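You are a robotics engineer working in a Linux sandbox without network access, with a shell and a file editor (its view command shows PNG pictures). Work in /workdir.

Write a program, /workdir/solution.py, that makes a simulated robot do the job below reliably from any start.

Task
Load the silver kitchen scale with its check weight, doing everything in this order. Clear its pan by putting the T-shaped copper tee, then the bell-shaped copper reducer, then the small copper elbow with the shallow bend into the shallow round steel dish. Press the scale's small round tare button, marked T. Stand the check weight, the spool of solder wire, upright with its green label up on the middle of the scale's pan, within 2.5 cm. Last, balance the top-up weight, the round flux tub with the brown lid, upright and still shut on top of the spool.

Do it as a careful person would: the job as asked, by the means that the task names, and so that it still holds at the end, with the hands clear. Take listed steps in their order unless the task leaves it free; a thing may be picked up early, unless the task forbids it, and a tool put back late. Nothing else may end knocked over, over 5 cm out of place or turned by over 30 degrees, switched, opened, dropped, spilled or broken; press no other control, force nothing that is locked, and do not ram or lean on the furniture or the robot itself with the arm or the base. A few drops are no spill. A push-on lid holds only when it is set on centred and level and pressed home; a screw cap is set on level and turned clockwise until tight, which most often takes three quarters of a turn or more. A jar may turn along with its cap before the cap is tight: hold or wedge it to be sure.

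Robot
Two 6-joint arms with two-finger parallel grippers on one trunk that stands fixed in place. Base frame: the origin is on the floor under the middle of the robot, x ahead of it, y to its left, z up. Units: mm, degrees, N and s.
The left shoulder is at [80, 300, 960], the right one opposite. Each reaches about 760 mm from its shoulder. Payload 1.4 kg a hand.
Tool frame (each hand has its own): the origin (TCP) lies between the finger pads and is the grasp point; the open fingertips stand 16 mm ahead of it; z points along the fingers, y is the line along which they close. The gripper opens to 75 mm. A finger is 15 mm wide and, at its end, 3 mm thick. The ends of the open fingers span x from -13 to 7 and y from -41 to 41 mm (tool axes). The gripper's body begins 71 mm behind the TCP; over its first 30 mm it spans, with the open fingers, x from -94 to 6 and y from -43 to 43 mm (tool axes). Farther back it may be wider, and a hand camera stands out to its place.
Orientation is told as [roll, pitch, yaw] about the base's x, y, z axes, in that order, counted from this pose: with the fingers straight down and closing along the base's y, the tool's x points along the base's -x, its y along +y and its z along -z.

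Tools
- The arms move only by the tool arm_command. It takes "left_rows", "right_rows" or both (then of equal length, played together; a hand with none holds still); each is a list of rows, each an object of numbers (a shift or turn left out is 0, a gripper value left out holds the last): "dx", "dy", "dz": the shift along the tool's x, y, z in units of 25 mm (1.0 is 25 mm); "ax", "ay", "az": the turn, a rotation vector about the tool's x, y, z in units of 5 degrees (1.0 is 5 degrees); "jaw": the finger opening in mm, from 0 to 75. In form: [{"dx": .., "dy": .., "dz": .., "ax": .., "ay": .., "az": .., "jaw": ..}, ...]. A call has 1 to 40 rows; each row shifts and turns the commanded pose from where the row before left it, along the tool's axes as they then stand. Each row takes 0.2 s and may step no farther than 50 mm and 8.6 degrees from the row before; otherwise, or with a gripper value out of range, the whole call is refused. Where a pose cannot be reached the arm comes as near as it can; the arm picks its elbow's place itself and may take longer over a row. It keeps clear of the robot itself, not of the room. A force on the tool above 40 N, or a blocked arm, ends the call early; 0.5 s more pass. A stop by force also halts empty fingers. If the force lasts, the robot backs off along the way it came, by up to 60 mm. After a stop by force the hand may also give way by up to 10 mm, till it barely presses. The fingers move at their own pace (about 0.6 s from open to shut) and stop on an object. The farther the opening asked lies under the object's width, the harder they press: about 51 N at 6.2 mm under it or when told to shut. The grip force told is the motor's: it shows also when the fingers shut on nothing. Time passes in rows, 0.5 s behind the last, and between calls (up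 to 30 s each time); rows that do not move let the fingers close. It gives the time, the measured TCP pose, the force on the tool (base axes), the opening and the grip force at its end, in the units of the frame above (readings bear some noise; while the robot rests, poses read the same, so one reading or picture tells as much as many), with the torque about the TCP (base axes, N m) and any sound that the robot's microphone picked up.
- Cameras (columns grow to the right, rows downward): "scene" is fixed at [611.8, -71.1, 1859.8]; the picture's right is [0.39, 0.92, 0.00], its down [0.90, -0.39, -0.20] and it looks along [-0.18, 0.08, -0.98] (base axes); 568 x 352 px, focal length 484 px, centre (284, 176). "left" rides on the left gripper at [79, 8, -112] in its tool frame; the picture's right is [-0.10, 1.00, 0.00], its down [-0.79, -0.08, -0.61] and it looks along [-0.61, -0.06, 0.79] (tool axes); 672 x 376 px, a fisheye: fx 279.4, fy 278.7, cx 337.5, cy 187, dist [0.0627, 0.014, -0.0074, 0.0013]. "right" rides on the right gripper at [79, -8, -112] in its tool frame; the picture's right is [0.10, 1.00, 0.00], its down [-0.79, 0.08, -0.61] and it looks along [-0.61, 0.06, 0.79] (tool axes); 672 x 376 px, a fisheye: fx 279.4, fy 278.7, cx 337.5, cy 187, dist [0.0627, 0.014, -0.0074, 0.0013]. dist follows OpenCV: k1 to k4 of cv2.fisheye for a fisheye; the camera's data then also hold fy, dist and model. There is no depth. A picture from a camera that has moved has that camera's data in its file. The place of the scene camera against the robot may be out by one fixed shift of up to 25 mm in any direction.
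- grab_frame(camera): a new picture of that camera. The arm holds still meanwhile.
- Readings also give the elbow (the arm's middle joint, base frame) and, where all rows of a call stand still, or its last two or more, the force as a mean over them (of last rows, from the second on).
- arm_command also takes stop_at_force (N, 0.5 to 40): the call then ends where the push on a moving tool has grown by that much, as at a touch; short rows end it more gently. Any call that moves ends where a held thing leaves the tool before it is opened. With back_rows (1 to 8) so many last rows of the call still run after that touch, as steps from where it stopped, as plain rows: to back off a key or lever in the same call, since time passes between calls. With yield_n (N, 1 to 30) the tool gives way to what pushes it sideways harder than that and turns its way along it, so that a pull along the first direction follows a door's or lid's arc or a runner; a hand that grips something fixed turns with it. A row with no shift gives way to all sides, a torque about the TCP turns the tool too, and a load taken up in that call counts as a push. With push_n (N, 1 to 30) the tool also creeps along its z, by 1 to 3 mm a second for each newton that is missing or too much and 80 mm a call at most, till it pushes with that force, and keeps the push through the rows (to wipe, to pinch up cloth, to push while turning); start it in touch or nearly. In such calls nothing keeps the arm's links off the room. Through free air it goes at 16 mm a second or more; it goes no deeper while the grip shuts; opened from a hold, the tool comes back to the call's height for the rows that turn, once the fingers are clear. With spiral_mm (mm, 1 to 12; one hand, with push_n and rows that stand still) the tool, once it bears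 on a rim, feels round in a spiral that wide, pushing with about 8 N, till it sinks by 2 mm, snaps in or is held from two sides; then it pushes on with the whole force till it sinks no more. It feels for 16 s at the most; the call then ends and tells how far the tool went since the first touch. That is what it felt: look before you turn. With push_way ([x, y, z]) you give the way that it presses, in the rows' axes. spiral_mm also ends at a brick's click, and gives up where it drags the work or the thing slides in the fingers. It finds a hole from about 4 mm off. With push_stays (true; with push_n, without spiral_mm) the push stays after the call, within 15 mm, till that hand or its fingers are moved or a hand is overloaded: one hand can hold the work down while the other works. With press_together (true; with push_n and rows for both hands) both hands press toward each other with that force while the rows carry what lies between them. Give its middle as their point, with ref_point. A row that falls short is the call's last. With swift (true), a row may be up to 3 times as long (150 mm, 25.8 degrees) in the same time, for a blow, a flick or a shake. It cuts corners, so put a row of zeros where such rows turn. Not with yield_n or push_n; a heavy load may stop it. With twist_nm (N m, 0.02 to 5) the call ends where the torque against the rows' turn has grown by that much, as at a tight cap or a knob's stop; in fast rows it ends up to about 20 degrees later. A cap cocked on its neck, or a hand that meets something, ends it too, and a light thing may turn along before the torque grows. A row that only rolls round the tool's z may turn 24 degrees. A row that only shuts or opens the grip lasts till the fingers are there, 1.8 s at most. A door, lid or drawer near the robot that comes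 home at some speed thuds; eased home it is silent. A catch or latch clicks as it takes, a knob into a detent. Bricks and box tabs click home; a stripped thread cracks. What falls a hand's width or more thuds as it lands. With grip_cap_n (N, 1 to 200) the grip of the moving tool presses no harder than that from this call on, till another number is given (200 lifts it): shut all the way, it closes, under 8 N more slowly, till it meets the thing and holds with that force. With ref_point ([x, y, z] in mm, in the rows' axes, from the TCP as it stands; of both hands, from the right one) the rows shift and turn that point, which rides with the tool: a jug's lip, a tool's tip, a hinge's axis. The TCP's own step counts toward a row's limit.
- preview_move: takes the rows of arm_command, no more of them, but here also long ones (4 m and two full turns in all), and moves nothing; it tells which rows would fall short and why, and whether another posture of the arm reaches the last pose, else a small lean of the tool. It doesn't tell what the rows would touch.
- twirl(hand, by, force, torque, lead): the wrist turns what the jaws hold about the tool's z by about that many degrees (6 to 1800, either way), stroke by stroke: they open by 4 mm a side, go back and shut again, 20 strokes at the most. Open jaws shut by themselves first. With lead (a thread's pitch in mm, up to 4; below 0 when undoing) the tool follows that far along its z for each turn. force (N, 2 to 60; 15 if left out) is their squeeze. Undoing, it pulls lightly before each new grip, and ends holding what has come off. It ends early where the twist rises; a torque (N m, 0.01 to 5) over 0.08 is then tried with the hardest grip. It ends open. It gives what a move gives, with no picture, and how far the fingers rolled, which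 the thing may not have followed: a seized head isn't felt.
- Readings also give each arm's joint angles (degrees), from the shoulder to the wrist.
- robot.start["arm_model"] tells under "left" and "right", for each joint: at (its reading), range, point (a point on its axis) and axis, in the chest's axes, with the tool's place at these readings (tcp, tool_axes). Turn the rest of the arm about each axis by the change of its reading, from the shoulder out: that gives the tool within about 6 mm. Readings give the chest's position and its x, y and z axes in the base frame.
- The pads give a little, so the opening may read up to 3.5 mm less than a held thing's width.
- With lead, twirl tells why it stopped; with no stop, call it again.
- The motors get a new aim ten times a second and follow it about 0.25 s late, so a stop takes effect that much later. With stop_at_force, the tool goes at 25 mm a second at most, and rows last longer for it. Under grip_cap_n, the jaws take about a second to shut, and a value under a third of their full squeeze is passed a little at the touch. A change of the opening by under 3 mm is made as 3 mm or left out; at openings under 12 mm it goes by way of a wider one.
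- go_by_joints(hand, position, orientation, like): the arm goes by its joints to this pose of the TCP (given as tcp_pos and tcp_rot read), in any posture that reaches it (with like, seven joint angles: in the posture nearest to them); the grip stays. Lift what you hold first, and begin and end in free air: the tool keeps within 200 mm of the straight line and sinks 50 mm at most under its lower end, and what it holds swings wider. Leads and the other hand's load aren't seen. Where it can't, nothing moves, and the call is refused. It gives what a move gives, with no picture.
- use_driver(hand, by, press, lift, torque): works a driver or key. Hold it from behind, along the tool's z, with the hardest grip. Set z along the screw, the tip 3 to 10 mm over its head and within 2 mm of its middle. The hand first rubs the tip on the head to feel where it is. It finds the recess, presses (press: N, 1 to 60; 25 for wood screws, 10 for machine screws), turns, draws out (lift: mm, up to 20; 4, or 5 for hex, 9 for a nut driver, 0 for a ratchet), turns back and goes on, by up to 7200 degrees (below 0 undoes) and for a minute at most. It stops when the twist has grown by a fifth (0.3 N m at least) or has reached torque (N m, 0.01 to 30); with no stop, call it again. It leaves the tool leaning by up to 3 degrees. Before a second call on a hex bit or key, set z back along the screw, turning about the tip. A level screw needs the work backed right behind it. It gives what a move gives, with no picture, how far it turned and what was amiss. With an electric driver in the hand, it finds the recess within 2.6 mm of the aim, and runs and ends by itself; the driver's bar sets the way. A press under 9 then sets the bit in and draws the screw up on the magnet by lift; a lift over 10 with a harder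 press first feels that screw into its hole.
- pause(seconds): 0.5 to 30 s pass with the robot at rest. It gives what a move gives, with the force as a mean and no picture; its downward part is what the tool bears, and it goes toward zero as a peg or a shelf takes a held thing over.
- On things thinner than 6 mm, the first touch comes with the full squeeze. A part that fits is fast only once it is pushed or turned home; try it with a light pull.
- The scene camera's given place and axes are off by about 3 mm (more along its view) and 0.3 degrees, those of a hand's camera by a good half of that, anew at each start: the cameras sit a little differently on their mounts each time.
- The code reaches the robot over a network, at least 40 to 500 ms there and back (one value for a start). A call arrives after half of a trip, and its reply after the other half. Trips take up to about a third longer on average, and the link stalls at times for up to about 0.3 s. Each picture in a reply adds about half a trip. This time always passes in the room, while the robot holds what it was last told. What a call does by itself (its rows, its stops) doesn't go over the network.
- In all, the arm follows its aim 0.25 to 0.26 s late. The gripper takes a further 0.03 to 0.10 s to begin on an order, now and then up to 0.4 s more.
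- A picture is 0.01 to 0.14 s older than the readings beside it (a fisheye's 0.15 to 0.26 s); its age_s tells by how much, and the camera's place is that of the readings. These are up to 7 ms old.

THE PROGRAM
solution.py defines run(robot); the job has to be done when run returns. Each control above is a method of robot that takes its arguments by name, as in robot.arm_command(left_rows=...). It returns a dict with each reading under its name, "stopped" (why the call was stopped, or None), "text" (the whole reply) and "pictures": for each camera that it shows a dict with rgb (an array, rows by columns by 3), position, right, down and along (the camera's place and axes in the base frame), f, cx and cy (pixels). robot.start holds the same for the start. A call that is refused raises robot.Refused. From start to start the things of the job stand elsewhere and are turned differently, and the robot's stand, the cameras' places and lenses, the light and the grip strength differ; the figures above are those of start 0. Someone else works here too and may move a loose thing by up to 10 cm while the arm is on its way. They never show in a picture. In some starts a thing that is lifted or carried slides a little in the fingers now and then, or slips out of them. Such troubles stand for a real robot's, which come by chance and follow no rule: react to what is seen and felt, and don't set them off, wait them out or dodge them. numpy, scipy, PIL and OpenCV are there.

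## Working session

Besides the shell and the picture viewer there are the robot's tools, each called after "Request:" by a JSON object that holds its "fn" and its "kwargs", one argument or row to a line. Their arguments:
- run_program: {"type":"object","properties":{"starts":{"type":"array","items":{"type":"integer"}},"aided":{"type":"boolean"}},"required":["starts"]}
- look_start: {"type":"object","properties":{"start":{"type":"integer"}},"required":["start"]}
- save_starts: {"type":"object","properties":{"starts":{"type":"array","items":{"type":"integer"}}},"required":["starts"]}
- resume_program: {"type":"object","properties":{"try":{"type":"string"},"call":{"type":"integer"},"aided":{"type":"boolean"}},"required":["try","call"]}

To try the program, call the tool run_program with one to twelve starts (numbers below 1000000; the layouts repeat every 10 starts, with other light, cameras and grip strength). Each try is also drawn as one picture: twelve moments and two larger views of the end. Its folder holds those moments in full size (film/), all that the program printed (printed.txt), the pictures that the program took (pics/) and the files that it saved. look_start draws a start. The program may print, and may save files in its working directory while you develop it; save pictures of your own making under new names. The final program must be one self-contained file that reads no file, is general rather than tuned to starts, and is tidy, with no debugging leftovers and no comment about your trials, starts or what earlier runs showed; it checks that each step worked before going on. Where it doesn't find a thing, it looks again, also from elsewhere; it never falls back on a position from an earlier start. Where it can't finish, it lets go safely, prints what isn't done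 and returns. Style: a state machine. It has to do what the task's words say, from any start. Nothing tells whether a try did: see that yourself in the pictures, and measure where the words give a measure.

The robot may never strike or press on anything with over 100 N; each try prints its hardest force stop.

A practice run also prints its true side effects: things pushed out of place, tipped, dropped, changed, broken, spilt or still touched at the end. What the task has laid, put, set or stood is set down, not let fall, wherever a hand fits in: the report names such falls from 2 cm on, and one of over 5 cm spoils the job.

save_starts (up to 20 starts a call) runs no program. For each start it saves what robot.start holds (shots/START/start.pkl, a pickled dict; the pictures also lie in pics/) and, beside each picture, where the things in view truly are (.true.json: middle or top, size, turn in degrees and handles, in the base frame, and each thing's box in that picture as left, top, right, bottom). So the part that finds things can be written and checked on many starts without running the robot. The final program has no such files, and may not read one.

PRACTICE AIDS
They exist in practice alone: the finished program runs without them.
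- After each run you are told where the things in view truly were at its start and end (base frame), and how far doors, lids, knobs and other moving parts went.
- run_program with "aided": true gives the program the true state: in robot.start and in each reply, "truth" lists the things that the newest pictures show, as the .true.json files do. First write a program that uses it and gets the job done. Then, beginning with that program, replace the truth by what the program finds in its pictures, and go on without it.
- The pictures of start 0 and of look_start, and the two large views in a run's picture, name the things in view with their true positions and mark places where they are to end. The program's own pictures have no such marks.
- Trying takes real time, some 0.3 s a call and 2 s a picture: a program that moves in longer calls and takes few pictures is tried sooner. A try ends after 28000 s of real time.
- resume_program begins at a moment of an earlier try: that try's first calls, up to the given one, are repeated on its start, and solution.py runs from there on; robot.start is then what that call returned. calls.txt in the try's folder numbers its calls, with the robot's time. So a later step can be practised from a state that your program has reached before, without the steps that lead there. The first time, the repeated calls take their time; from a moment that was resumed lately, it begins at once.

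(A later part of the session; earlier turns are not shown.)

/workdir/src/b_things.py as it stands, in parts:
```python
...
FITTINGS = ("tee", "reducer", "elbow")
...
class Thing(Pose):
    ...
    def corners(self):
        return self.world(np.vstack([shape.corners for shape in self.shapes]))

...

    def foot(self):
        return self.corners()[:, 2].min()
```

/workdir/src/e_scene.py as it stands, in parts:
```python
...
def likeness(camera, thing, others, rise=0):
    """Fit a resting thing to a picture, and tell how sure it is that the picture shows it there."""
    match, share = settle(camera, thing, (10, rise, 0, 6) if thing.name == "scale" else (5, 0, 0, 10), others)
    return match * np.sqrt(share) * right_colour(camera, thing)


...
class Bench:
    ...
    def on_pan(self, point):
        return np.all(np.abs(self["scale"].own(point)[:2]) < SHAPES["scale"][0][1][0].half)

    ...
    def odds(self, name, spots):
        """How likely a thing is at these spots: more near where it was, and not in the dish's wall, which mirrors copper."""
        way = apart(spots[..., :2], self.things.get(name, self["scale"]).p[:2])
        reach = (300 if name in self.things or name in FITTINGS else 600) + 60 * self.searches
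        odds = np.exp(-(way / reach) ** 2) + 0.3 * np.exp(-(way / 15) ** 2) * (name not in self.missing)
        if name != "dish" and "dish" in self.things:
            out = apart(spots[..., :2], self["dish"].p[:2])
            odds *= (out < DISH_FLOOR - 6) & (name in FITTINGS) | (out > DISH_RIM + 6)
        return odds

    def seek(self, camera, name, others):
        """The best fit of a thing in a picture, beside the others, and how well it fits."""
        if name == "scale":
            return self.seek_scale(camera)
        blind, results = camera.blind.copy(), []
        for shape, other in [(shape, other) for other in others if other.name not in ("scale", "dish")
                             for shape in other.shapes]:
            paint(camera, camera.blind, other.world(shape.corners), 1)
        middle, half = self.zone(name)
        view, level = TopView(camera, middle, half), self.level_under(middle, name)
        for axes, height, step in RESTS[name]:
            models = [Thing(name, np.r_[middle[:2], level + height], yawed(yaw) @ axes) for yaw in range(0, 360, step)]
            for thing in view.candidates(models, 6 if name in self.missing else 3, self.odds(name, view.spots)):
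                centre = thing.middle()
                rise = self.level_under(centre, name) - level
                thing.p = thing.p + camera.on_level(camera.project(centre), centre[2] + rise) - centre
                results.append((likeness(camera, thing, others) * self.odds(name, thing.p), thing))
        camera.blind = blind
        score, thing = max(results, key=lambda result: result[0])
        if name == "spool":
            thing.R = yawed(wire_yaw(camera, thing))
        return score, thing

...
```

```bash
cd /workdir && cat src/g_plan.py
```

```text
class Obstacles:
    """The things as solids: floors, which a hand or its load may come down to, and walls, which it must clear."""

    FAR = 40.0

    def __init__(self, things, level, stand=None):
        self.level, self.floors, self.walls = level, [], []
        for thing in things:
            reach = np.linalg.norm(thing.corners() - thing.middle(), axis=1).max() + self.FAR + 20
            solid = lambda shapes: (thing, thing.middle(), reach, shapes)
            if thing.name == "dish":
                self.floors.append(solid([upright(0, DISH_BASE, DISH_FLOOR)]))
                self.walls.append(solid([DishWall()]))
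            else:
                (self.floors if thing.name in ("scale", stand) else self.walls).append(solid(thing.shapes))

    def gaps(self, poses, balls):
        """For each pose of a body made of balls, its least distance to a floor and to a wall."""
        points, gaps = poses.world(balls[:, :3]), []
        for solids, gap in ((self.floors, points[..., 2] - self.level), (self.walls, np.full(points.shape[:-1], 99.0))):
            for thing, middle, reach, shapes in solids:
                near = (np.abs(points - middle) < reach).all(axis=-1) & (points[..., 2] < self.level + 150)
                own = thing.own(points[near])
                gap[near] = np.minimum(gap[near], np.min([shape.distance(own) for shape in shapes], axis=0))
            gaps.append(np.minimum((gap - balls[:, 3]).min(axis=-1), self.FAR))
        return gaps


def shortfall(value, wanted):
    return np.maximum(wanted - value, 0)


def reach_cost(arm, poses, lift):
    """What it costs that the arm is near its limits at these poses or just above them; endless beyond them."""
    near = poses[len(poses.p) // 2]
    spare = np.minimum(arm.spare(poses, near), arm.spare(poses.shifted(UP * lift), near))
    return np.where(spare < 4, np.inf, 0.004 * shortfall(spare, 35) ** 2)


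def gap_cost(floor, wall, give=0):
    """What it costs to come this near to things, which may give way by some mm."""
    cost = 0.15 * shortfall(wall, 7) ** 2 + 0.5 * shortfall(floor, 0) ** 2
    return np.where((floor + give < -0.5) | (wall + give < 0.5), np.inf, cost)


def cheapest(cost, count):
    order = np.argsort(cost)[:count]
    return order[np.isfinite(cost[order])]


# A way to take a thing: the spot between the fingers and the heading of their closing line in the thing's frame
# (None for a round thing), its width there, the point of the finger that comes to the spot, how far short of the
# spot that stays, how far the fingertips reach below it, and a cost.
Grip = namedtuple("Grip", "spot across width pad short depth cost")
TIP_PAD, FLAT_PAD, EDGE_PAD = vec(0, 0, 10), vec(-4, 0, 2), vec(-13, 0, 7)
GRIPS = {
    "tee": [Grip(vec(*spot, 0), across, width, TIP_PAD, 0, 9.8, cost) for spot, across, width, cost in (
        ((-2, 7), 90, 38, 0), ((19, 0), 90, 24, 1), ((-22, 0), 90, 17, 2), ((0, 0), 0, 58, 2), ((-2, 20), 0, 18, 2))],
    "elbow": [Grip(vec(*spot, 0), across, width, TIP_PAD, 0, 6.9, cost) for spot, across, width, cost in (
        ((-0.6, 1.5), 112.5, 21, 0), ((-11, 0), 90, 17, 0.7), ((7.6, 7.6), 135, 17, 0.7), ((-2.5, 6), 22.5, 40, 2))],
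    "reducer": [Grip(vec(0, 0, 18), None, 43, FLAT_PAD, 0, 12, 0)],
    "spool": [Grip(vec(0, 0, 21), None, 58, FLAT_PAD, 0, 12, 0)],
    "tub": [Grip(vec(0, 0, 30), None, 74, EDGE_PAD, 3, 20, 0)],
}
Grasp = namedtuple("Grasp", "cost pose opening width held")


def grasps(arm, bench, thing, near, give):
    """Ways for an arm to take a thing, the best first."""
    found = []
    obstacles = Obstacles(bench.but("tub") if thing.name == "tub" else bench.but(), bench["scale"].p[2])
    for grip in GRIPS[thing.name]:
        spot = thing.point(grip.spot)
        bearing, lying = arm.bearing(spot), abs(thing.R[2, 2]) < 0.5
        free = grip.across is None and not lying
        facing = heading(thing.R[:, 2]) if lying else heading(thing.R @ yawed(grip.across or 0)[:, 0]) + 90
        facing = bearing if free else bearing + wrap(facing - bearing, 180)
        skew, lean, tilt = grid(np.arange(-48, 49, 8) if free else np.arange(-20, 21, 5),
                                np.arange(34 if thing.name == "tub" else 10, 61, 3),
                                [0] if free else [0, -8, 8, -16, 16])
        axes = tool_axes(facing + skew, lean, tilt)
        for play in (7, 4, 2) if give else (10, 6):
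            opening = min(grip.width + 2 * play, FULL_OPENING)
            poses = Pose(spot - axes @ grip.pad - grip.short * yawed(facing + skew)[..., 0], axes)
            tips = poses.world(fingers(opening, [FINGER[0, 0]]).reshape(-1, 3))[..., 2].min(axis=1)
            poses.p[:, 2] += spot[2] - grip.depth - tips
            cost = (grip.cost + (0.02 if free else 0.06) * np.abs(skew) + 0.1 * np.abs(tilt)
                    + 0.03 * np.abs(lean - (42 if thing.name == "tub" else 30)) + 0.015 * shortfall(43, lean) ** 2
                    + 0.02 * shortfall(560, apart(spot, arm.linkage.base)) + reach_cost(arm, poses, 45))
            if near:
                cost += 0.05 * stride(near.twist_to(poses))
            best = cheapest(cost, 250)
            floor, wall = obstacles.gaps(poses[best], hand_balls(opening))
            cost = cost[best] + gap_cost(floor, wall, give)
            for k, total in zip(best[cheapest(cost, 40)], cost[cheapest(cost, 40)]):
                aligned = yawed(0 if free else skew[k])
                held = poses[k].inverse() @ Pose(spot + aligned @ (thing.p - spot), aligned @ thing.R)
                found.append(Grasp(total, poses[k], opening, grip.width, thing.at(held)))
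    return sorted(found, key=lambda grasp: grasp.cost)


def spots_for(bench, name):
    """Where the middle of a thing may come to, at the height of the support, and the name of that support."""
    if name == "spool":
        return bench["scale"].world(PAN_MIDDLE[None]), "scale"
    if name == "tub":
        return bench["spool"].world(UP[None] * SPOOL_HEIGHT), "spool"
    offsets = np.column_stack(grid(np.arange(-48, 49, 6), np.arange(-48, 49, 6), [DISH_BASE]))
    return bench["dish"].p + offsets[np.hypot(*offsets[:, :2].T) < 48], "dish"


# The places in the dish (away from the arm, to its left) that leave room for what follows, and what a mm off costs.
PACKING = {"tee": (vec(0, 40, 0), 0.15), "reducer": (vec(28, -26, 0), 0.08), "elbow": (vec(-28, -15, 0), 0.01)}


def release_opening(width):
    return min(width + 8, FULL_OPENING)


Place = namedtuple("Place", "cost pose fall")


def placing(arm, bench, held, rest, width, near=None, limit=np.inf):
    """The best way, if one costs less than limit, to set a held thing down in about the attitude of rest.

    A fitting may be tipped a little, and is let go just above the dish's floor where the hand doesn't fit in.
    """
    spots, support = spots_for(bench, held.name)
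    tips, rises = (vec(0, -10, 10, 20), [0, 12, 27]) if support == "dish" else (vec(0), [0])
    level, balls = rest.R @ held.R.T, hand_balls(release_opening(width), held)
    tipped = about(LEFT, -np.radians(tips)) @ yawed(90 - heading(level[:, 1])) @ level
    foot, lowest = ((tipped[:, 2] @ (points - held.middle()).T).min(axis=1) for points in (held.skin(), balls[:, :3]))
    index, skew, tip, rise = grid(np.arange(len(spots)), np.arange(-40, 41, 8), np.arange(len(tips)), rises)
    axes, fall = yawed(arm.bearing(spots[index]) + skew) @ tipped[tip], shortfall(lowest, foot)[tip] + rise
    poses = Pose(spots[index] - axes @ held.middle() + np.outer(fall - foot[tip], UP), axes)
    cost = (0.02 * np.abs(skew) + (0.25 if held.name == "reducer" else 0.08) * np.abs(tips[tip]) + 0.3 * fall + 0.4 * rise
            + 0.02 * shortfall(48, np.degrees(np.arccos(-axes[:, 2, 2]))) ** 2
            + reach_cost(arm, poses, 30 if support == "dish" else 15))
    if support == "dish":
        dish = bench["dish"].p
        cost += PACKING[held.name][1] * apart(spots[index], dish + yawed(arm.bearing(dish)) @ PACKING[held.name][0])
    if near:
        cost += 0.08 * stride(near.twist_to(poses))
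    obstacles, best = Obstacles(bench.but(held.name), bench["scale"].p[2], support), None
    for batch in np.array_split(np.argsort(cost), len(cost) // 200 + 1):
        if cost[batch[0]] >= limit:
            break
        total = cost[batch] + gap_cost(*obstacles.gaps(poses[batch], balls))
        if total.min() < limit:
            limit, k = total.min(), batch[np.argmin(total)]
            best = Place(limit, poses[k], fall[k])
    return best


def plan_transfer(arms, bench, thing, near=None, give=0):
    """The arm and the grasp with which a thing is best taken and set down at its goal.

    Where the fingers fit in nowhere, they may wedge themselves in between the thing and its neighbour.
    """
    limit, plan = np.inf, None
    for arm in arms:
        tried = []
        for grasp in grasps(arm, bench, thing, near, give):
            if len(tried) == 16 or grasp.cost >= limit:
                break
            if all(stride(grasp.pose.twist_to(other)) > 19 for other in tried):
                tried.append(grasp.pose)
                place = placing(arm, bench, grasp.held, thing, grasp.width, limit=limit - grasp.cost)
                if place:
                    limit, plan = grasp.cost + place.cost - 0.3, (arm, grasp)
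    if not plan and give:
        raise Trouble(f"no way to bring the {thing.name} to its place")
    return plan or plan_transfer(arms, bench, thing, near, give=9)


def plan_touch(arms, bench, spots, costs):
    """The arm and the pose with which the shut fingertips best come to one of these spots, each with its cost."""
    plans = []
    for arm in arms:
        index, skew, lean = grid(np.arange(len(spots)), np.arange(-30, 31, 10), np.arange(12, 56, 3))
        axes = tool_axes(arm.bearing(spots[index]) + skew, lean)
        poses = Pose(spots[index] - axes @ FINGERTIP, axes)
        wall = Obstacles(bench.but(), bench["scale"].p[2]).gaps(poses, hand_balls(0))[1]
        cost = costs[index] + 0.02 * np.abs(skew) + 0.05 * lean + reach_cost(arm, poses, 50) + gap_cost(0, wall)
        plans.append((cost.min(), arm, poses[np.argmin(cost)]))
    cost, arm, pose = min(plans, key=lambda plan: plan[0])
    if not np.isfinite(cost):
        raise Trouble("no room for the fingertips")
    return arm, pose


def route(arm, goal, balls, obstacles, margin):
    """Poses on the lowest way to the goal that keeps a margin: the straight line, lifted and drawn in as needed."""
    start = arm.pose
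    twist = start.twist_to(goal)
    count = int(stride(twist) // 16) + 2
    line = start.moved(np.linspace(0, 1, count)[:, None] * twist)
    lift, pull = grid(np.arange(0, 131, 8), np.arange(0, 106, 15))
    step = np.hypot(lift - lift[:, None], pull - pull[:, None])
    step = np.where(step > 23, np.inf, 0.002 * step ** 2)
    layers = []
    for k in range(count):
        offsets = np.outer(lift, UP) - np.outer(pull, yawed(arm.bearing(line.p[k]))[:, 0])
        poses = Pose(line.p[k] + offsets, np.tile(line.R[k], (len(lift), 1, 1)))
        gap = np.minimum(*obstacles.gaps(poses, balls))
        layers.append((poses, 0.012 * lift + 0.008 * pull + 0.1 * shortfall(gap, margin) ** 2
                       + 5 * shortfall(gap, 0) ** 2 + shortfall(arm.spare(poses, line[k]), 6) ** 2, gap))
    layers = layers[:1] * 5 + layers + layers[-1:] * 5
    total, sources = np.where(lift + pull == 0, 0, np.inf), []
    for _, cost, _ in layers[1:]:
        sources.append(np.argmin(total + step, axis=1))
        total = np.min(total + step, axis=1) + cost
    nodes = [0]
    for source in sources[::-1]:
        nodes.insert(0, source[nodes[0]])
    gaps = [gap[node] for (_, _, gap), node in zip(layers, nodes)]
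    if min(gaps) < min(gaps[0], gaps[-1], 0) - 2:
        raise Trouble("the way is blocked")
    return [poses[node] for (poses, _, _), node in zip(layers, nodes)]
```

```bash
cd /workdir && cat src/h_job.py
```

```text
SURVEY_ORDER = ["scale", "dish", "spool", "tub", "reducer", "tee", "elbow"]
STEPS = {"tee": "put the tee into the dish", "reducer": "put the reducer into the dish",
         "elbow": "put the elbow into the dish", "tare": "press the tare button",
         "spool": "stand the spool on the middle of the pan", "tub": "balance the tub on the spool"}
DESTINATION = {"tee": "dish", "reducer": "dish", "elbow": "dish", "spool": "scale", "tub": "spool"}

# How a thing is handled: the grip's cap and the weight (N), how high it is lifted and how high it hovers over its place.
Handling = namedtuple("Handling", "squeeze weight lift hover")
HANDLING = {"tee": Handling(30, 0.6, 24, 34), "reducer": Handling(30, 0.8, 28, 34), "elbow": Handling(30, 0.2, 24, 34),
            "spool": Handling(200, 4.6, 38, 20), "tub": Handling(200, 1.7, 24, 14)}
PRESS_FORCE = 5.0
NUDGE, ROOM = 5.0, 54.0
MOST_TRIES = 8
AT_REST, IN_QUESTION, IN_HAND, IN_HAND_UNTURNED = (1, 0, 0, 1), (3, 0, 0, 5), (4, 5, 8, 8), (3, 4, 0, 0)


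class Job:
    """The state machine: each state is a method that gives the next one."""

    def __init__(self, robot):
        self.robot, self.bench = robot, Bench()
        self.arms = [Arm(robot, side) for side in ("left", "right")]
        self.arm = self.step = self.grasp = self.held = self.origin = self.place = None
        self.tared, self.tries = False, Counter()

    def run(self):
        """Go from state to state; whatever goes wrong in one, recover and start afresh from what is then seen."""
        state = self.clear_view
        while state:
            try:
                state = state()
            except Exception as trouble:
                print(f"Trouble in {state.__name__} ({self.step}): {trouble}")
                self.tries["trouble"] += 1
                state = self.recover if self.tries["trouble"] < 4 * MOST_TRIES else self.report()

    # Seeing

    def scene(self):
        camera = Camera(self.robot.grab_frame(camera="scene")["pictures"]["scene"])
        for arm in self.arms:
            arm.hide_in(camera)
        return camera

    def load(self):
        return self.held.at(self.arm.pose @ self.held)

    def look(self, name=None):
        """Refine the hand's pose, the things and the load by the hand's camera.

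        Gives the picture, and how sure it is that the named thing is where it should be. A fitting that has
        fallen may lie askew, so for it the colour is enough.
        """
        things, carried = self.bench.but(), [self.load()] if self.held else []
        slack = [IN_QUESTION if thing.name == name else AT_REST for thing in things]
        camera, fitted = self.arm.look(things + carried, slack + [IN_HAND] * len(carried))
        match, share = Outline(camera, fitted).agreement(camera, len(fitted))
        self.bench.things.update({thing.name: thing for thing, m in zip(fitted[:len(things)], match) if m > 0.2})
        if self.held:
            self.follow_load(camera)
        sureness = next((m for thing, m, s in zip(fitted, match, share) if thing.name == name and s > 0.15), 1)
        if name in FITTINGS and self.tries[name] > 1:
            sureness = max(sureness, 0.35 * right_colour(camera, self.bench[name]))
        return camera, sureness

    def follow_load(self, camera):
        """Find the load, which may have slid down in the fingers. The spool's coil hides how it is tilted."""
        last, taken = self.load(), self.held.at(self.arm.pose @ self.grasp.held)
        room = taken.foot() - self.bench.level_under(taken.middle(), taken.name)
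        slides = np.arange(0, min(room + 2, np.ptp(taken.corners()[:, 2]) - 8), 5)
        best, slack = 0.2, IN_HAND_UNTURNED if taken.name == "spool" else IN_HAND
        for thing in [last] + [taken.at(taken.shifted(-UP * slide)) for slide in slides]:
            match, share = settle(camera, thing, slack, self.bench.but())
            score = match - 0.003 * np.linalg.norm(thing.middle() - taken.middle())
            if score > best and share > 0.1:
                best, self.held = score, thing.at(self.arm.pose.inverse() @ thing)

    def confirm(self, name):
        """Look at a thing; if it fits badly, see whether two cameras agree better on another place for it."""
        for _ in range(2):
            camera, sureness = self.look(name)
            if sureness > CONVINCING[name] + 0.1:
                return
            views, known = (self.scene(), camera), self.bench[name]
            others = self.bench.but(name) + ([self.load()] if self.held else [])
            places = [known.at(known)] + [self.bench.seek(view, name, others)[1] for view in views]
            scores = [sum(likeness(view, thing, others) for view in views) for thing in places]
            found = places[np.argmax(scores + vec(0.05, 0, 0))]
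            if max(scores) < CONVINCING[name] + 0.05:
                break
            if apart(found.middle(), known.middle()) < 8:
                return
            print(f"The {name} has been moved.")
            self.bench.put(found)
        raise Trouble(f"lost sight of the {name}")

    def done(self, step):
        if step == "tare":
            return self.tared
        if not {step, DESTINATION[step]} <= set(self.bench.things) or step in self.bench.missing:
            return False
        middle = self.bench[step].middle()
        return self.bench.in_dish(middle) if step in FITTINGS else apart(middle, spots_for(self.bench, step)[0][0]) < 18

    # Moving

    def travel(self, goal, margin=18, speed=130):
        obstacles = Obstacles(self.bench.but(), self.bench["scale"].p[2])
        opening = self.arm.width if self.held else max(self.arm.width, self.arm.jaw)
        self.arm.go(*route(self.arm, goal, hand_balls(opening, self.held), obstacles, margin), speed=speed)

    def park(self, arm):
        """Take a hand up and aside, out of the scene camera's view of the work."""
        azimuth = np.sign(arm.linkage.base[1]) * (30 + 8 * min(self.bench.searches, 3))
        goal = Pose(arm.linkage.base + 250 * yawed(azimuth)[:, 0] + 90 * UP, tool_axes(azimuth, 15))
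        if np.linalg.norm(goal.p - arm.pose.p) < 25:
            return
        arm.jaw = FULL_OPENING / 2
        if arm is self.arm:
            self.travel(goal, margin=30, speed=170)
        else:
            arm.go(arm.pose.shifted(UP * shortfall(arm.pose.p[2], goal.p[2] - 70)), goal, speed=170)

    def lookout(self, point):
        """Bring the hand to a safe height, from where its camera sees round a point, and look."""
        azimuth = self.arm.bearing(point)
        out = np.clip(apart(point, self.arm.linkage.base) - 190, 240, 380)
        place = np.r_[self.arm.linkage.base[:2], self.bench["scale"].p[2] + 145] + out * yawed(azimuth)[:, 0]
        self.arm.go(Pose(place, tool_axes(azimuth, 20)), speed=170)
        return self.look()[0]

    def find_hand(self):
        """Before an arm comes near anything, learn from a lookout where its hand truly is."""
        if not self.arm.error.sights:
            self.lookout(self.bench["scale"].p)
        if not self.arm.error.sights:
            raise Trouble("the hand's camera does not find the things")

    @staticmethod
    def backed_off(pose, way):
        return pose.shifted(way * (0.25 * UP - pose.R[:, 2]))

    @staticmethod
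    def level_back(pose, way):
        return pose.shifted(-way * yawed(heading(pose.R[:, 2]))[:, 0])

    def slide_off_lid(self):
        """The open fingers may cling to the tub's lid: draw them back and down, which presses it onto its support."""
        for back, down in ((17, 13), (13, 20), (16, 26), (18, 32), (18, 32)):
            if np.linalg.norm(self.arm.pose.p - self.bench["tub"].point(GRIPS["tub"][0].spot)) > 37:
                return
            self.arm.go(self.level_back(self.arm.pose, back).shifted(-UP * down), speed=20, touching=True)
            self.confirm("tub")
        raise Trouble("the tub clings to the fingers")

    def withdraw(self, way):
        if self.step == "tub" and self.arm.width > LID_RADIUS * 1.9:
            self.slide_off_lid()
        self.arm.go(self.backed_off(self.arm.pose, way), speed=45)

    def point_at(self, name, spots, costs):
        """Lower the shut fingertips to the best of these spots by a thing, with looks on the way."""
        self.arm, pose = plan_touch(self.arms, self.bench, spots, costs)
        relative = self.bench[name].inverse() @ pose
        self.find_hand()
        self.arm.jaw = 0
        for height in (50, 14):
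            self.travel((self.bench[name] @ relative).shifted(UP * height), margin=height / 2, speed=2.5 * height)
            self.confirm(name)
        self.arm.go(self.bench[name] @ relative, speed=15, touching=True)

    def check_load(self):
        if self.arm.width < self.grasp.width - 12:
            raise Trouble(f"the {self.step} is not in the fingers")

    # States

    def clear_view(self):
        for arm in self.arms:
            self.park(arm)
        self.arm = None
        return self.survey

    def survey(self):
        """Find all things in the scene camera's picture; the spool last, as the tub may hide it."""
        camera = self.scene()
        self.bench.survey(camera, [name for name in SURVEY_ORDER if name != "spool"])
        if not self.done("tub") and "scale" not in self.bench.missing:
            self.bench.survey(camera, ["spool"])
        return self.choose_step

    def choose_step(self):
        self.step = next((step for step in STEPS if not self.done(step)), None)
        if self.step is None:
            return self.report
        if {"scale", self.step, DESTINATION.get(self.step)} & self.bench.missing:
            return self.search
        self.tries[self.step] += 1
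        if self.tries[self.step] > MOST_TRIES:
            return self.report
        if self.step in FITTINGS and self.bench.against_dish(self.step) and not self.tries["room"]:
            return self.make_room
        return self.press if self.step == "tare" else self.approach

    def search(self):
        """Look for what the scene camera didn't show from the hands' cameras, then from it once more."""
        names = [name for name in SURVEY_ORDER if name in self.bench.missing]
        print("Not seen:", ", ".join(names))
        self.bench.searches += 1
        if self.bench.searches > MOST_TRIES:
            return self.report
        for self.arm in self.arms if "scale" not in names else []:
            self.find_hand()
            camera = self.lookout(self.bench.things.get(names[0], self.bench["scale"]).p)
            self.bench.survey(camera, [name for name in names if name in self.bench.missing])
            self.park(self.arm)
            if not self.bench.missing:
                return self.choose_step
        return self.clear_view

    def approach(self):
        """Close in on the thing in stages, with a look and a new plan at each."""
        self.arm, self.grasp = plan_transfer(self.arms, self.bench, self.bench[self.step])
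        self.find_hand()
        for way, margin in ((65, 25), (24, 8)):
            for _ in range(3):
                self.arm.jaw, before = self.grasp.opening, self.grasp.pose
                self.travel(self.backed_off(before, way), margin, speed=2 * way)
                self.confirm(self.step)
                self.grasp = plan_transfer([self.arm], self.bench, self.bench[self.step], before)[1]
                if stride(before.twist_to(self.grasp.pose)) < way / 2:
                    break
        return self.take

    def take(self):
        """Bring the fingers round the thing, check that they are there, and shut them.

        The tub's lid is wider than the jaws: they come at it level, nudge it till it lies against both, and pinch it there.
        """
        arm, name = self.arm, self.step
        relative = self.bench[name].inverse() @ self.grasp.pose
        retries = 0 if name == "tub" else self.tries[name] - 1
        leeway = (vec(3.5, 4, 3) if name in ("tee", "elbow") else vec(5, 5, 4)) + 1.5 * retries
        for _ in range(5):
            goal = self.bench[name] @ relative
            arm.go(*[self.level_back(goal, way) for way in ((12, -NUDGE) if name == "tub" else (0,))], speed=25)
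            if self.look(name)[1] < CONVINCING[name] - 0.1:
                raise Trouble(f"the {name} is not between the fingers")
            goal = self.bench[name] @ relative
            if np.all(np.abs((goal.p - arm.pose.p) @ yawed(heading(goal.R[:, 2]))) < leeway):
                break
            self.withdraw(16)
        else:
            raise Trouble("the hand does not come to its place")
        arm.grip(0, HANDLING[name].squeeze)
        if retries and name in FITTINGS and 14 < arm.width < self.grasp.opening - 2:
            self.grasp = self.grasp._replace(width=arm.width)
        if abs(arm.width - self.grasp.width) > (2 if name == "tub" else 7):
            raise Trouble(f"the fingers shut to {arm.width:.0f} mm instead of {self.grasp.width:.0f}")
        self.origin, self.held = self.bench.things.pop(name), self.grasp.held
        return self.lift

    def lift(self):
        """Raise the load straight up, and see that the soft arm has really got there.

        The move ends a little downward, as an arm that sags behind an upward move counts as blocked.
        """
        goal = self.arm.pose.shifted(UP * HANDLING[self.step].lift)
        self.arm.bear(HANDLING[self.step].weight, self.held.middle())
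        for _ in range(3):
            self.arm.go(goal.shifted(UP * 10), goal, speed=35)
            self.check_load()
            if goal.p[2] - self.arm.pose.p[2] < 6:
                self.look()
                return self.carry
        raise Trouble(f"the {self.step} does not come up")

    def plan_place(self):
        self.place = placing(self.arm, self.bench, self.held, self.origin, self.arm.width, self.place and self.place.pose)
        if not self.place:
            raise Trouble(f"no way to set the {self.step} down with this grip")
        return self.place.pose.shifted(UP * HANDLING[self.step].hover)

    def carry(self):
        """Bring the load to just above its place, as a look from there confirms it."""
        self.place = None
        above = self.plan_place()
        for leeway in (9, 9, 12, 15, 18):
            self.travel(above, margin=18 if self.step == "spool" else 14, speed=80)
            self.check_load()
            self.confirm(DESTINATION[self.step])
            if self.step == "tub" and not self.done("spool"):
                raise Trouble("the spool has left the middle of the pan")
            above = self.plan_place()
            if apart(above.p, self.arm.pose.p) < leeway and stride(above.twist_to(self.arm.pose)) < 3 * leeway:
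                return self.set_down
        raise Trouble(f"the {self.step} does not come over its place")

    def set_down(self):
        self.arm.go(self.place.pose.shifted(UP * 10), self.place.pose.shifted(-UP * 2), speed=25, touching=True)
        self.check_load()
        self.confirm(DESTINATION[self.step])
        load, spots = self.load(), spots_for(self.bench, self.step)[0]
        if apart(spots, load.middle()).min() > min(8 + 2 * self.tries[self.step, "missed"], 15):
            self.arm.go(self.arm.pose.shifted(UP * 16), speed=35)
            self.tries[self.step, "missed"] += 1
            if self.tries[self.step, "missed"] > MOST_TRIES:
                raise Trouble(f"the {self.step} keeps missing its place")
            return self.carry
        gap = load.foot() - spots[0, 2] - self.place.fall
        self.arm.bear(0)
        self.arm.go(self.arm.pose.shifted(-UP * np.clip(gap + 2, 2, 12)), speed=8, touching=True)
        return self.let_go

    def let_go(self):
        load = self.load()
        load.p[2] += self.bench.level_under(load.middle(), self.step) - load.foot()
        self.bench.things[self.step], self.held = load, None
        self.arm.grip(release_opening(self.arm.width))
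        self.withdraw(40)
        self.look(self.step)
        return self.clear_view

    def make_room(self):
        """Slide the dish a little away from a fitting that has come to lie against it."""
        dish, turns = self.bench["dish"].p, np.arange(-45, 46, 9)
        ways = yawed(heading(dish - self.bench[self.step].middle()) + turns)[..., 0]
        self.tries["room"] += 1
        self.point_at("dish", dish - (DISH_RIM + 12) * ways + (DISH_DEPTH - 11) * UP, 0.04 * np.abs(turns) + ways @ AHEAD)
        way = yawed(heading(self.bench["dish"].p - self.arm.pose.point(FINGERTIP)))[:, 0]
        self.arm.go(self.arm.pose.shifted(way * ROOM), speed=20, touching=True)
        self.arm.go(self.arm.pose.shifted(UP * 25 - way * 8), speed=35)
        return self.clear_view

    def press(self):
        """Rest the fingertips on the button and push, harder on a later try, till it clicks."""
        self.point_at("scale", self.bench["scale"].world(BUTTON[None]), vec(0))
        self.tared = self.arm.heard("click")
        self.look("scale")
        tips = self.arm.pose.point(FINGERTIP)
        if apart(tips, self.bench["scale"].point(BUTTON)) < 5:
            self.arm.push(-UP * (PRESS_FORCE + 2 * min(self.tries["tare"], 5)))
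            self.tared |= self.arm.heard("click")
        self.withdraw(40)
        return self.clear_view

    def recover(self):
        """Set down what the hand still holds, open it, and draw back."""
        arm, load = self.arm, self.held
        if load and arm.width > self.grasp.width - 12 and self.tries["putting back"] < 2:
            self.tries["putting back"] += 1
            home = self.origin @ load.inverse()
            self.travel(home.shifted(UP * 14), margin=12, speed=80)
            arm.go(home, speed=25, touching=True)
            arm.bear(0)
            arm.go(arm.pose.shifted(-UP * 4), speed=8, touching=True)
            self.tries["putting back"] = 0
            return self.let_go
        if load:
            self.bench.things[self.step], self.held = load.at(arm.pose @ load), None
            self.bench.missing.add(self.step)
            arm.bear(0)
        if arm and self.grasp and self.step != "tare" and arm.width > 5:
            arm.grip(max(self.grasp.opening, arm.jaw))
        if arm:
            self.withdraw(40)
        return self.clear_view

    def report(self):
        undone = [words for step, words in STEPS.items() if not self.done(step)]
        print("Not done: " + "; ".join(undone) if undone else "The job is done.")


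def run(robot):
    Job(robot).run()
```

```bash
cd /workdir && cat tmp/logwrap.py tmp/t2.py tmp/brief.py tmp/ex_gap.py tmp/ex_drop.py; cat tmp/dev.py
```

```text
import pickle as _pickle, time as _time, traceback as _tb
np.set_printoptions(precision=1, suppress=True, linewidth=200)
_dbg = open('dbg.txt', 'w'); _looks = []; _clock = [0]; _job = [None]
def _d(*a): print(*a, file=_dbg, flush=True)
class _Rec:
    def __init__(s, robot):
        s._r = robot; s.start = robot.start; s.Refused = robot.Refused; s.log = [('start', {}, robot.start)]
    def __getattr__(s, name):
        def f(**k):
            r = getattr(s._r, name)(**k); s.log.append((name, k, r)); _clock[0] = r.get('clock', _clock[0])
            extra = [l for l in r['text'].split('\n') if name == 'arm_command' and not l.startswith(('left', 'right', 'chest', 'clock', 'stops so'))]
            if extra: _d('    !', len(s.log) - 1, extra)
            return r
        return f
def _n(): return len(_job[0].robot.log) - 1
def _wrap(cls, name, after, before=None):
    f = getattr(cls, name)
    def g(s, *a, **k):
        if before: before(s, a, k)
        try: r = f(s, *a, **k)
        except Exception as e:
            if cls is Job and not isinstance(e, Trouble): print('BUG', _tb.format_exc())
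            raise
        after(s, r, a, k); return r
    g.__name__ = name; setattr(cls, name, g)
def _look(s, r, a, k):
    cam, fitted = r; m, sh = Outline(cam, fitted).agreement(cam, len(fitted))
    _looks.append((_n(), s.side, cam.p, cam.R, [(t.name, t.p, t.R) for t in fitted], [(t.name, t.p, t.R) for t in a[0]], s.pose.p, s.pose.R))
    e = s.error.predict(s.q)[0]
    _d(f'    look {_n()} s{cam.score:.0f} err', e[:3], np.degrees(e[3:]), ' '.join(f'{t.name[:3]}{x*100:.0f}/{y*100:.0f}' + (f'd{np.linalg.norm(t.p-o.p):.0f}' if np.linalg.norm(t.p-o.p) > 1.5 else '') for t, o, x, y in zip(fitted, a[0], m, sh) if y > .05))
_wrap(Arm, 'look', _look)
_wrap(Arm, 'go', lambda s, r, a, k: _d(f'    go {_n()} to', a[-1].p, 'miss', s.pose.p - a[-1].p, f'{np.degrees(np.linalg.norm(s.pose.twist_to(a[-1])[3:])):.1f} ln{np.degrees(np.arccos(-s.pose.R[2,2])):.0f} w{s.width} F', np.array(s.reply[s.side + '_ft_force'])))
_wrap(Arm, 'grip', lambda s, r, a, k: _d(f'    grip {_n()}', a, s.width, s.reply[s.side + '_grip_force']))
_wrap(Bench, 'seek', lambda s, r, a, k: _d(f'    seek {a[1]} {r[0]:.2f}', r[1].p, round(heading(r[1].R[:, 0])), round(r[1].R[2, 2])))
_wrap(Job, 'follow_load', lambda s, r, a, k: _d('    held', s.load().middle() - s.held.at(s.arm.pose @ s.grasp.held).middle(), f'tilt {np.degrees(np.linalg.norm(turn_vector(s.held.R @ s.grasp.held.R.T))):.0f}'))
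_lk = likeness
def likeness(*a):
    r = _lk(*a)
    if _tb.extract_stack(limit=3)[0].name == '<listcomp>' and _tb.extract_stack(limit=4)[0].name == 'confirm' and _tb.extract_stack(limit=2)[0].name == '<genexpr>': _d(f'      like {r:.2f}', a[1].p)
    return r
for _name, _f in list(vars(Job).items()):
    if _name in 'clear_view survey search approach take lift carry set_down let_go make_room press recover report'.split():
        _wrap(Job, _name, lambda *a: None, lambda s, a, k, _name=_name: _d(_name, s.step, s.arm and s.arm.side, 'call', _n(), 't', _clock[0]))
def run(robot):
    rec = _Rec(robot); job = _job[0] = Job(rec)
    try: job.run()
    except BaseException: _d(_tb.format_exc()); raise
    finally:
        for n, k, r in rec.log:
            for p in r.get('pictures', {}).values(): p['rgb'] = cv2.imencode('.png', np.ascontiguousarray(p['rgb']))[1]
        _pickle.dump(rec.log, open('log.pkl', 'wb')); _pickle.dump(_looks, open('looks.pkl', 'wb'))
from dev import *
def job(i):
    C=Camera(start_of(i)['pictures']['scene']); B=Bench(); sc={}
    seek=B.seek
    def s2(*a):
        r=seek(*a); sc[a[1]]=r[0]; return r
    B.seek=s2; t0=time.time()
    B.survey(C,[n for n in SURVEY_ORDER if n!='spool']+['spool']); miss=set(B.missing); T={t.name:t for t in truth_things(i)}; sc['t']=(time.time()-t0)/100
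    if 'scale' in miss: return i,sc,{},miss
    s=B['scale']
    err={t.name:apart(s.own(t.p),T['scale'].own(T[t.name].p)) for t in B.but('scale')}; err['scale']=np.linalg.norm(s.p-T['scale'].p)/4
    err['yaw']=abs(heading(s.R[:,0])); 
    if 'tee' in B.things: err['teeyaw']=abs(heading(B['tee'].R[:,0]))/2+20*(B['tee'].R[2,2]<0.9)+40*(B['reducer'].R[2,2]<0.9)
    if 'spool' in B.things: err['wire']=abs(heading(B['spool'].R[:,0]))/2
    if len(sys.argv)>1:   # best false match, all things masked
        for n in ('tee','reducer','elbow','tub','spool'):
            r=seek(C,n,*WORK_ZONE,B.but()); sc['x'+n]=r[0]; sc['p'+n]=np.round(s.own(r[1].p))
    return i,sc,err,miss
if __name__=='__main__':
    import multiprocessing as mp
    cv2.setNumThreads(1)
    R=mp.Pool(2).map(job,list(range(20))+list(range(100,160)),1)
    for n in SURVEY_ORDER+['t']:
        v=sorted((round(r[1].get(n,0)*100),r[0]) for r in R); print(n,CONVINCING.get(n),v[:5],'median',v[len(v)//2][0])
        if 'x'+n in R[0][1]: print('   false',[(round(r[1]['x'+n]*100),r[0],r[1]['p'+n]) for r in sorted(R,key=lambda r:-r[1].get('x'+n,0))[:6]])
    for i,sc,err,miss in R:
        bad={k:round(v) for k,v in err.items() if v>7.5}
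        if bad or miss: print(i,bad,miss,{k:round(v*100) for k,v in sc.items() if k[0]!='p'})
# brief.py RUNNUMBER: compact check of a run's logs
import sys,glob,re
for d in sorted(glob.glob(f'/workdir/runs/{sys.argv[1]}_*')):
    L=open(d+'/dbg.txt').read().split('\n'); out=[]; st=''
    for l in L:
        w=l.split()
        if not w: continue
        if l[0]!=' ':
            st=w[0]+':'+(w[1] if len(w)>1 else '')
            if w[0] in('search','recover','Traceback'): out.append(st+'@'+w[-3])
            if w[0]=='take': out.append(w[1][:3]+w[2][0].upper())
        elif w[0]=='look' and int(w[2][1:])<30: out.append(f'[{st} look{w[1]} {w[2]}]')
        elif w[0]=='go':
            m=[float(x) for x in re.search(r'miss \[([^]]*)\]',l)[1].split()]
            if max(map(abs,m))>6.5: out.append(f'[{st} go{w[1]} miss {m}]')
        elif w[0]=='seek' and not st.startswith('survey'): out.append(f'[{st} seek {w[1]} {w[2]}]')
        elif w[0]=='!' : out.append(f'[{st} {l.strip()[2:90]}]')
        elif w[0]=='grip' and '(0,' in l: out.append(w[-2])
    print(d.split('/')[-1],' '.join(out))


import random as _random
_rnd = _random.Random(); _dropped = set(); _carry = Job.carry
_which = _rnd.sample(FITTINGS, 2)
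def carry(self):
    if self.step in _dropped or self.step not in _which:
        return _carry(self)
    _dropped.add(self.step)
    self.place = None
    above = self.plan_place()
    obstacles = Obstacles(self.bench.but(), self.bench["scale"].p[2])
    way = route(self.arm, above, hand_balls(self.arm.width, self.held), obstacles, 14)
    mids = [self.held.at(p @ self.held).middle() for p in way]
    ks = [k for k, m in enumerate(mids) if abs(self.bench["scale"].own(m)[1]) > 80 and apart(m, self.bench["dish"].p) > 68]
    k = _rnd.choice(ks or [len(way) // 2])
    self.arm.go(*way[:k + 1], speed=80)
    print("DROP", self.step, np.round(self.bench["scale"].own(self.load().middle())))
    self.arm.grip(min(self.arm.width + 14, 75))
    self.arm.width = 0
    raise Trouble("test drop")
Job.carry = carry
for _k in ("tare", "spool", "tub"): del STEPS[_k]


import random as _random
_rnd = _random.Random(); _dropped = set(); _carry = Job.carry
DROP = {"tee": (0.15, 0.75), "reducer": (0.15, 0.75), "elbow": (0.15, 0.75), "spool": (0.25, 0.8), "tub": (0.3, 0.9)}
def carry(self):
    if self.step in _dropped or self.step not in DROP:
        return _carry(self)
    _dropped.add(self.step)
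    self.place = None
    above = self.plan_place()
    obstacles = Obstacles(self.bench.but(), self.bench["scale"].p[2])
    way = route(self.arm, above, hand_balls(self.arm.width, self.held), obstacles, 18 if self.step == "spool" else 14)
    share = _rnd.uniform(*DROP[self.step])
    self.arm.go(*way[:5 + int(share * (len(way) - 10)) + 1], speed=80)
    print("DROP", self.step, round(share, 2), np.round(self.bench["scale"].own(self.load().middle())))
    self.arm.grip(min(self.arm.width + 14, 75))
    self.arm.width = 0
    raise Trouble("test drop")
Job.carry = carry
import sys,pickle,json,glob,time,os
src=''.join(open(f).read() for f in sorted(glob.glob('/workdir/src/[a-z]_*.py')))
open('/workdir/tmp/_all.py','w').write(src)
sys.path.insert(0,'/workdir/tmp')
import _all
from _all import *
np.set_printoptions(precision=1,suppress=True,linewidth=200)
def rpy2R(r): return Rotation.from_euler('xyz',r,degrees=True).as_matrix()@TOOL_DOWN
def start_of(i): return pickle.load(open(f'/workdir/shots/{i}/start.pkl','rb'))
def truth_things(i):
    T={t['name']:t for t in json.load(open(f'/workdir/shots/{i%10}/pics/000_scene.true.json'))['things']}
    c=lambda n:np.array(T[n].get('centre',T[n].get('top')))
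    f=lambda n,d=(0,0):np.r_[c(n)[:2]+d,T[n]['foot_top_z'][0]]
    s=c('kitchen scale pan')-PAN_MIDDLE
    return [Thing('scale',s),Thing('dish',f('steel parts dish')),Thing('spool',f('solder wire spool',(33,0))),Thing('tub',s+[-100,190,0]),
      Thing('tee',s+[48,40,30]),Thing('elbow',s+[-15,49.3,26.8]),Thing('reducer',f('copper reducer coupling'))]
def draw(cam,things,S=2,flip=True):
    im=cv2.resize(cam.rgb,None,fx=S,fy=S,interpolation=cv2.INTER_CUBIC)
    o=Outline(cam,things)
    if len(o.owner):
      e=o.evidence(cam,1)[1].max(1)
      for uv,k in zip(o.uv,e):
        x,y=np.int32(np.round((uv+.5)*S-.5)); im[y:y+2 if S>2 else y+1,x:x+2]=(0,255,0) if k>0.35 else (255,0,255)
    return im[::-1,::-1].copy() if flip and cam.dist is not None else im
def show(ims,cols=2,path='/workdir/tmp/z.png'):
    ims=list(ims); h=max(i.shape[0] for i in ims); w=max(i.shape[1] for i in ims)
    ims=[np.pad(i,((0,h-i.shape[0]),(0,w-i.shape[1]),(0,0))) for i in ims]
    while len(ims)%cols: ims.append(ims[0]*0)
    cv2.imwrite(path,np.vstack([np.hstack(ims[i:i+cols]) for i in range(0,len(ims),cols)])[:,:,::-1])
def frames(run):
    L=pickle.load(open(glob.glob(f'/workdir/runs/{run}*/log.pkl')[0],'rb')); last=None; out=[]
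    for n,k,r in L:
        if 'left_tcp_pos' in r: last=r
        if n=='grab_frame': out.append((k['camera'],r['pictures'][k['camera']],last))
    return out,L
def rundir(run): return glob.glob(f'/workdir/runs/{run}*')[0] if not os.path.isdir(f'/workdir/runs/{run}') else f'/workdir/runs/{run}'
def load(run):
    L=pickle.load(open(rundir(run)+'/log.pkl','rb'))
    for n,k,r in L:
        for p in r.get('pictures',{}).values():
            if p['rgb'].ndim<3: p['rgb']=cv2.imdecode(p['rgb'],1)
    return L,{l[0]:l for l in pickle.load(open(rundir(run)+'/looks.pkl','rb'))}
def reading(L,i):
    while 'left_tcp_pos' not in L[i][2]: i-=1
    return L[i][2]
def looked(L,K,i):
    side=L[i][1]['camera']; c=Camera(L[i][2]['pictures'][side])
    if i not in K: return c,[]
    r=reading(L,i); blind_spots(c,Pose(r[side+'_tcp_pos'],rpy2R(r[side+'_tcp_rot'])),r[side+'_width'])
    c.p,c.R=K[i][2:4]; return c,[Thing(*t) for t in K[i][4]]
```

```bash
cd /workdir && python3 - <<'E'
import re
p='src/e_scene.py'; s=open(p).read()
s=s.replace("""                results.append((likeness(camera, thing, others) * self.odds(name, thing.p), thing))
""","""                if not (thing.leans() and self.on_pan(centre)):
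                    results.append((likeness(camera, thing, others) * self.odds(name, thing.p), thing))
""")
s=s.replace("(300 if name in self.things or name in FITTINGS else 600)","(300 if name in self.things or name in FITTINGS else 1000)")
open(p,'w').write(s)
p='src/b_things.py'; s=open(p).read()
s=s.replace("""    def foot(self):
        return self.corners()[:, 2].min()
""","""    def foot(self):
        return self.corners()[:, 2].min()

    def leans(self):
        return 0.3 < abs(self.R[2, 2]) < 0.8
""")
open(p,'w').write(s)
E
python3 tmp/brief.py 033; for s in 320 326 329 321; do echo == $s; cat runs/033_start$s/printed.txt; done
```

```text
033_start320 teeL 38.8 recover:tee@16 [make_room:tee go25 miss [-7.0, -13.1, 0.1]] teeL 0.0 recover:tee@35 teeL 16.2 redL 45.0 elbL 19.0 recover:elbow@87 elbL 17.2 [set_down:elbow go102 miss [1.0, -0.9, 7.4]]
033_start321 teeL 39.4 redL 44.5 recover:reducer@35 redL 44.5 elbL 15.6 recover:elbow@72 [make_room:elbow go81 miss [-11.6, -17.5, 0.1]] elbL 17.7
033_start322 teeL 38.3 redL 44.5 recover:reducer@35 redL 43.9 elbL 18.7 recover:elbow@72 [make_room:elbow go81 miss [-3.9, -17.8, 1.5]] elbL [take:elbow go89 miss [-2.0, -2.7, 13.2]] [take:elbow go91 miss [1.0, 1.5, -6.7]] 17.5
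033_start325 teeL 38.8 recover:tee@19 [make_room:tee go28 miss [-3.9, -16.0, 2.3]] teeL 17.9 redL 45.2 [set_down:reducer go62 miss [6.7, -1.5, 1.9]] elbL 18.9 recover:elbow@80 elbL 20.4 [set_down:elbow go97 miss [4.0, -1.4, 8.0]]
033_start326 teeL 38.6 redL 44.6 recover:reducer@35 redL 44.2 [carry:reducer 48 ['stopped in row 13 (left hand): the held thing left the tool; the commanded pose is ] recover:reducer@49 elbL 10.8 recover:elbow@59 elbL 17.0 recover:elbow@74 elbL 17.5
033_start329 teeL 38.1 [lift:tee 19 ['stopped in row 8 (left hand): the held thing left the tool; the commanded pose is n] recover:tee@20 teeL 38.6 recover:tee@35 [make_room:tee go44 miss [-0.5, -14.1, 0.8]] teeL 0.0 recover:tee@54 teeL 0.0 recover:tee@64 teeL 0.0 recover:tee@74 teeL 38.4 redL 44.6 recover:reducer@107 redL 44.6 elbL 18.1
== 320
DROP tee [56. 98. 67.]
Trouble in carry (tee): test drop
Trouble in take (tee): the fingers shut to 0 mm instead of 38
DROP elbow [ 23. 120.  53.]
Trouble in carry (elbow): test drop
The job is done.
== 326
DROP reducer [ 52. 130. 103.]
Trouble in carry (reducer): test drop
Trouble in carry (reducer): stopped in row 13 (left hand): the held thing left the tool
Trouble in take (elbow): the fingers shut to 11 mm instead of 21
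DROP elbow [ 18. 103.  52.]
Trouble in carry (elbow): test drop
The job is done.
== 329
Trouble in lift (tee): stopped in row 8 (left hand): the held thing left the tool
DROP tee [42. 91. 59.]
Trouble in carry (tee): test drop
Trouble in take (tee): the fingers shut to 0 mm instead of 38
Trouble in take (tee): the fingers shut to 0 mm instead of 38
Trouble in take (tee): the fingers shut to 0 mm instead of 38
DROP reducer [ 32. 155.  95.]
Trouble in carry (reducer): test drop
The job is done.
== 321
DROP reducer [ 37. 109.  94.]
Trouble in carry (reducer): test drop
DROP elbow [ 18. 123.  67.]
Trouble in carry (elbow): test drop
The job is done.
```

```bash
cd /workdir && cd tmp && timeout 570 python3 t2.py
```

```text
scale 0.25 [(40, 139), (46, 19), (48, 106), (49, 2), (49, 118)] median 61
dish 0.2 [(40, 103), (41, 157), (45, 133), (46, 135), (47, 13)] median 61
spool 0.25 [(41, 118), (45, 9), (45, 133), (46, 17), (46, 149)] median 55
tub 0.2 [(8, 101), (11, 131), (20, 123), (23, 113), (25, 121)] median 51
reducer 0.2 [(36, 103), (39, 133), (42, 135), (43, 1), (43, 11)] median 58
tee 0.15 [(33, 1), (34, 103), (35, 133), (36, 157), (38, 158)] median 50
elbow 0.15 [(40, 1), (41, 103), (43, 133), (45, 135), (46, 157)] median 61
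t None [(7, 142), (7, 144), (7, 145), (7, 150), (7, 153)] median 9
101 {} {'tub'} {'scale': 71, 'dish': 70, 'tub': 8, 'reducer': 60, 'tee': 56, 'elbow': 66, 'spool': 57, 't': 10}
103 {'scale': 8} set() {'scale': 56, 'dish': 40, 'tub': 30, 'reducer': 36, 'tee': 34, 'elbow': 41, 'spool': 49, 't': 10}
113 {} {'tub'} {'scale': 63, 'dish': 51, 'tub': 23, 'reducer': 58, 'tee': 45, 'elbow': 52, 'spool': 47, 't': 9}
120 {'dish': 9} set() {'scale': 50, 'dish': 60, 'tub': 54, 'reducer': 57, 'tee': 54, 'elbow': 64, 'spool': 57, 't': 9}
121 {} {'tub'} {'scale': 59, 'dish': 61, 'tub': 25, 'reducer': 67, 'tee': 59, 'elbow': 70, 'spool': 58, 't': 9}
123 {} {'tub'} {'scale': 64, 'dish': 47, 'tub': 20, 'reducer': 47, 'tee': 41, 'elbow': 47, 'spool': 48, 't': 9}
131 {} {'tub'} {'scale': 70, 'dish': 54, 'tub': 11, 'reducer': 52, 'tee': 50, 'elbow': 58, 'spool': 57, 't': 8}
140 {'dish': 11, 'tub': 8, 'spool': 8, 'scale': 8} set() {'scale': 52, 'dish': 61, 'tub': 58, 'reducer': 62, 'tee': 58, 'elbow': 70, 'spool': 55, 't': 8}
```

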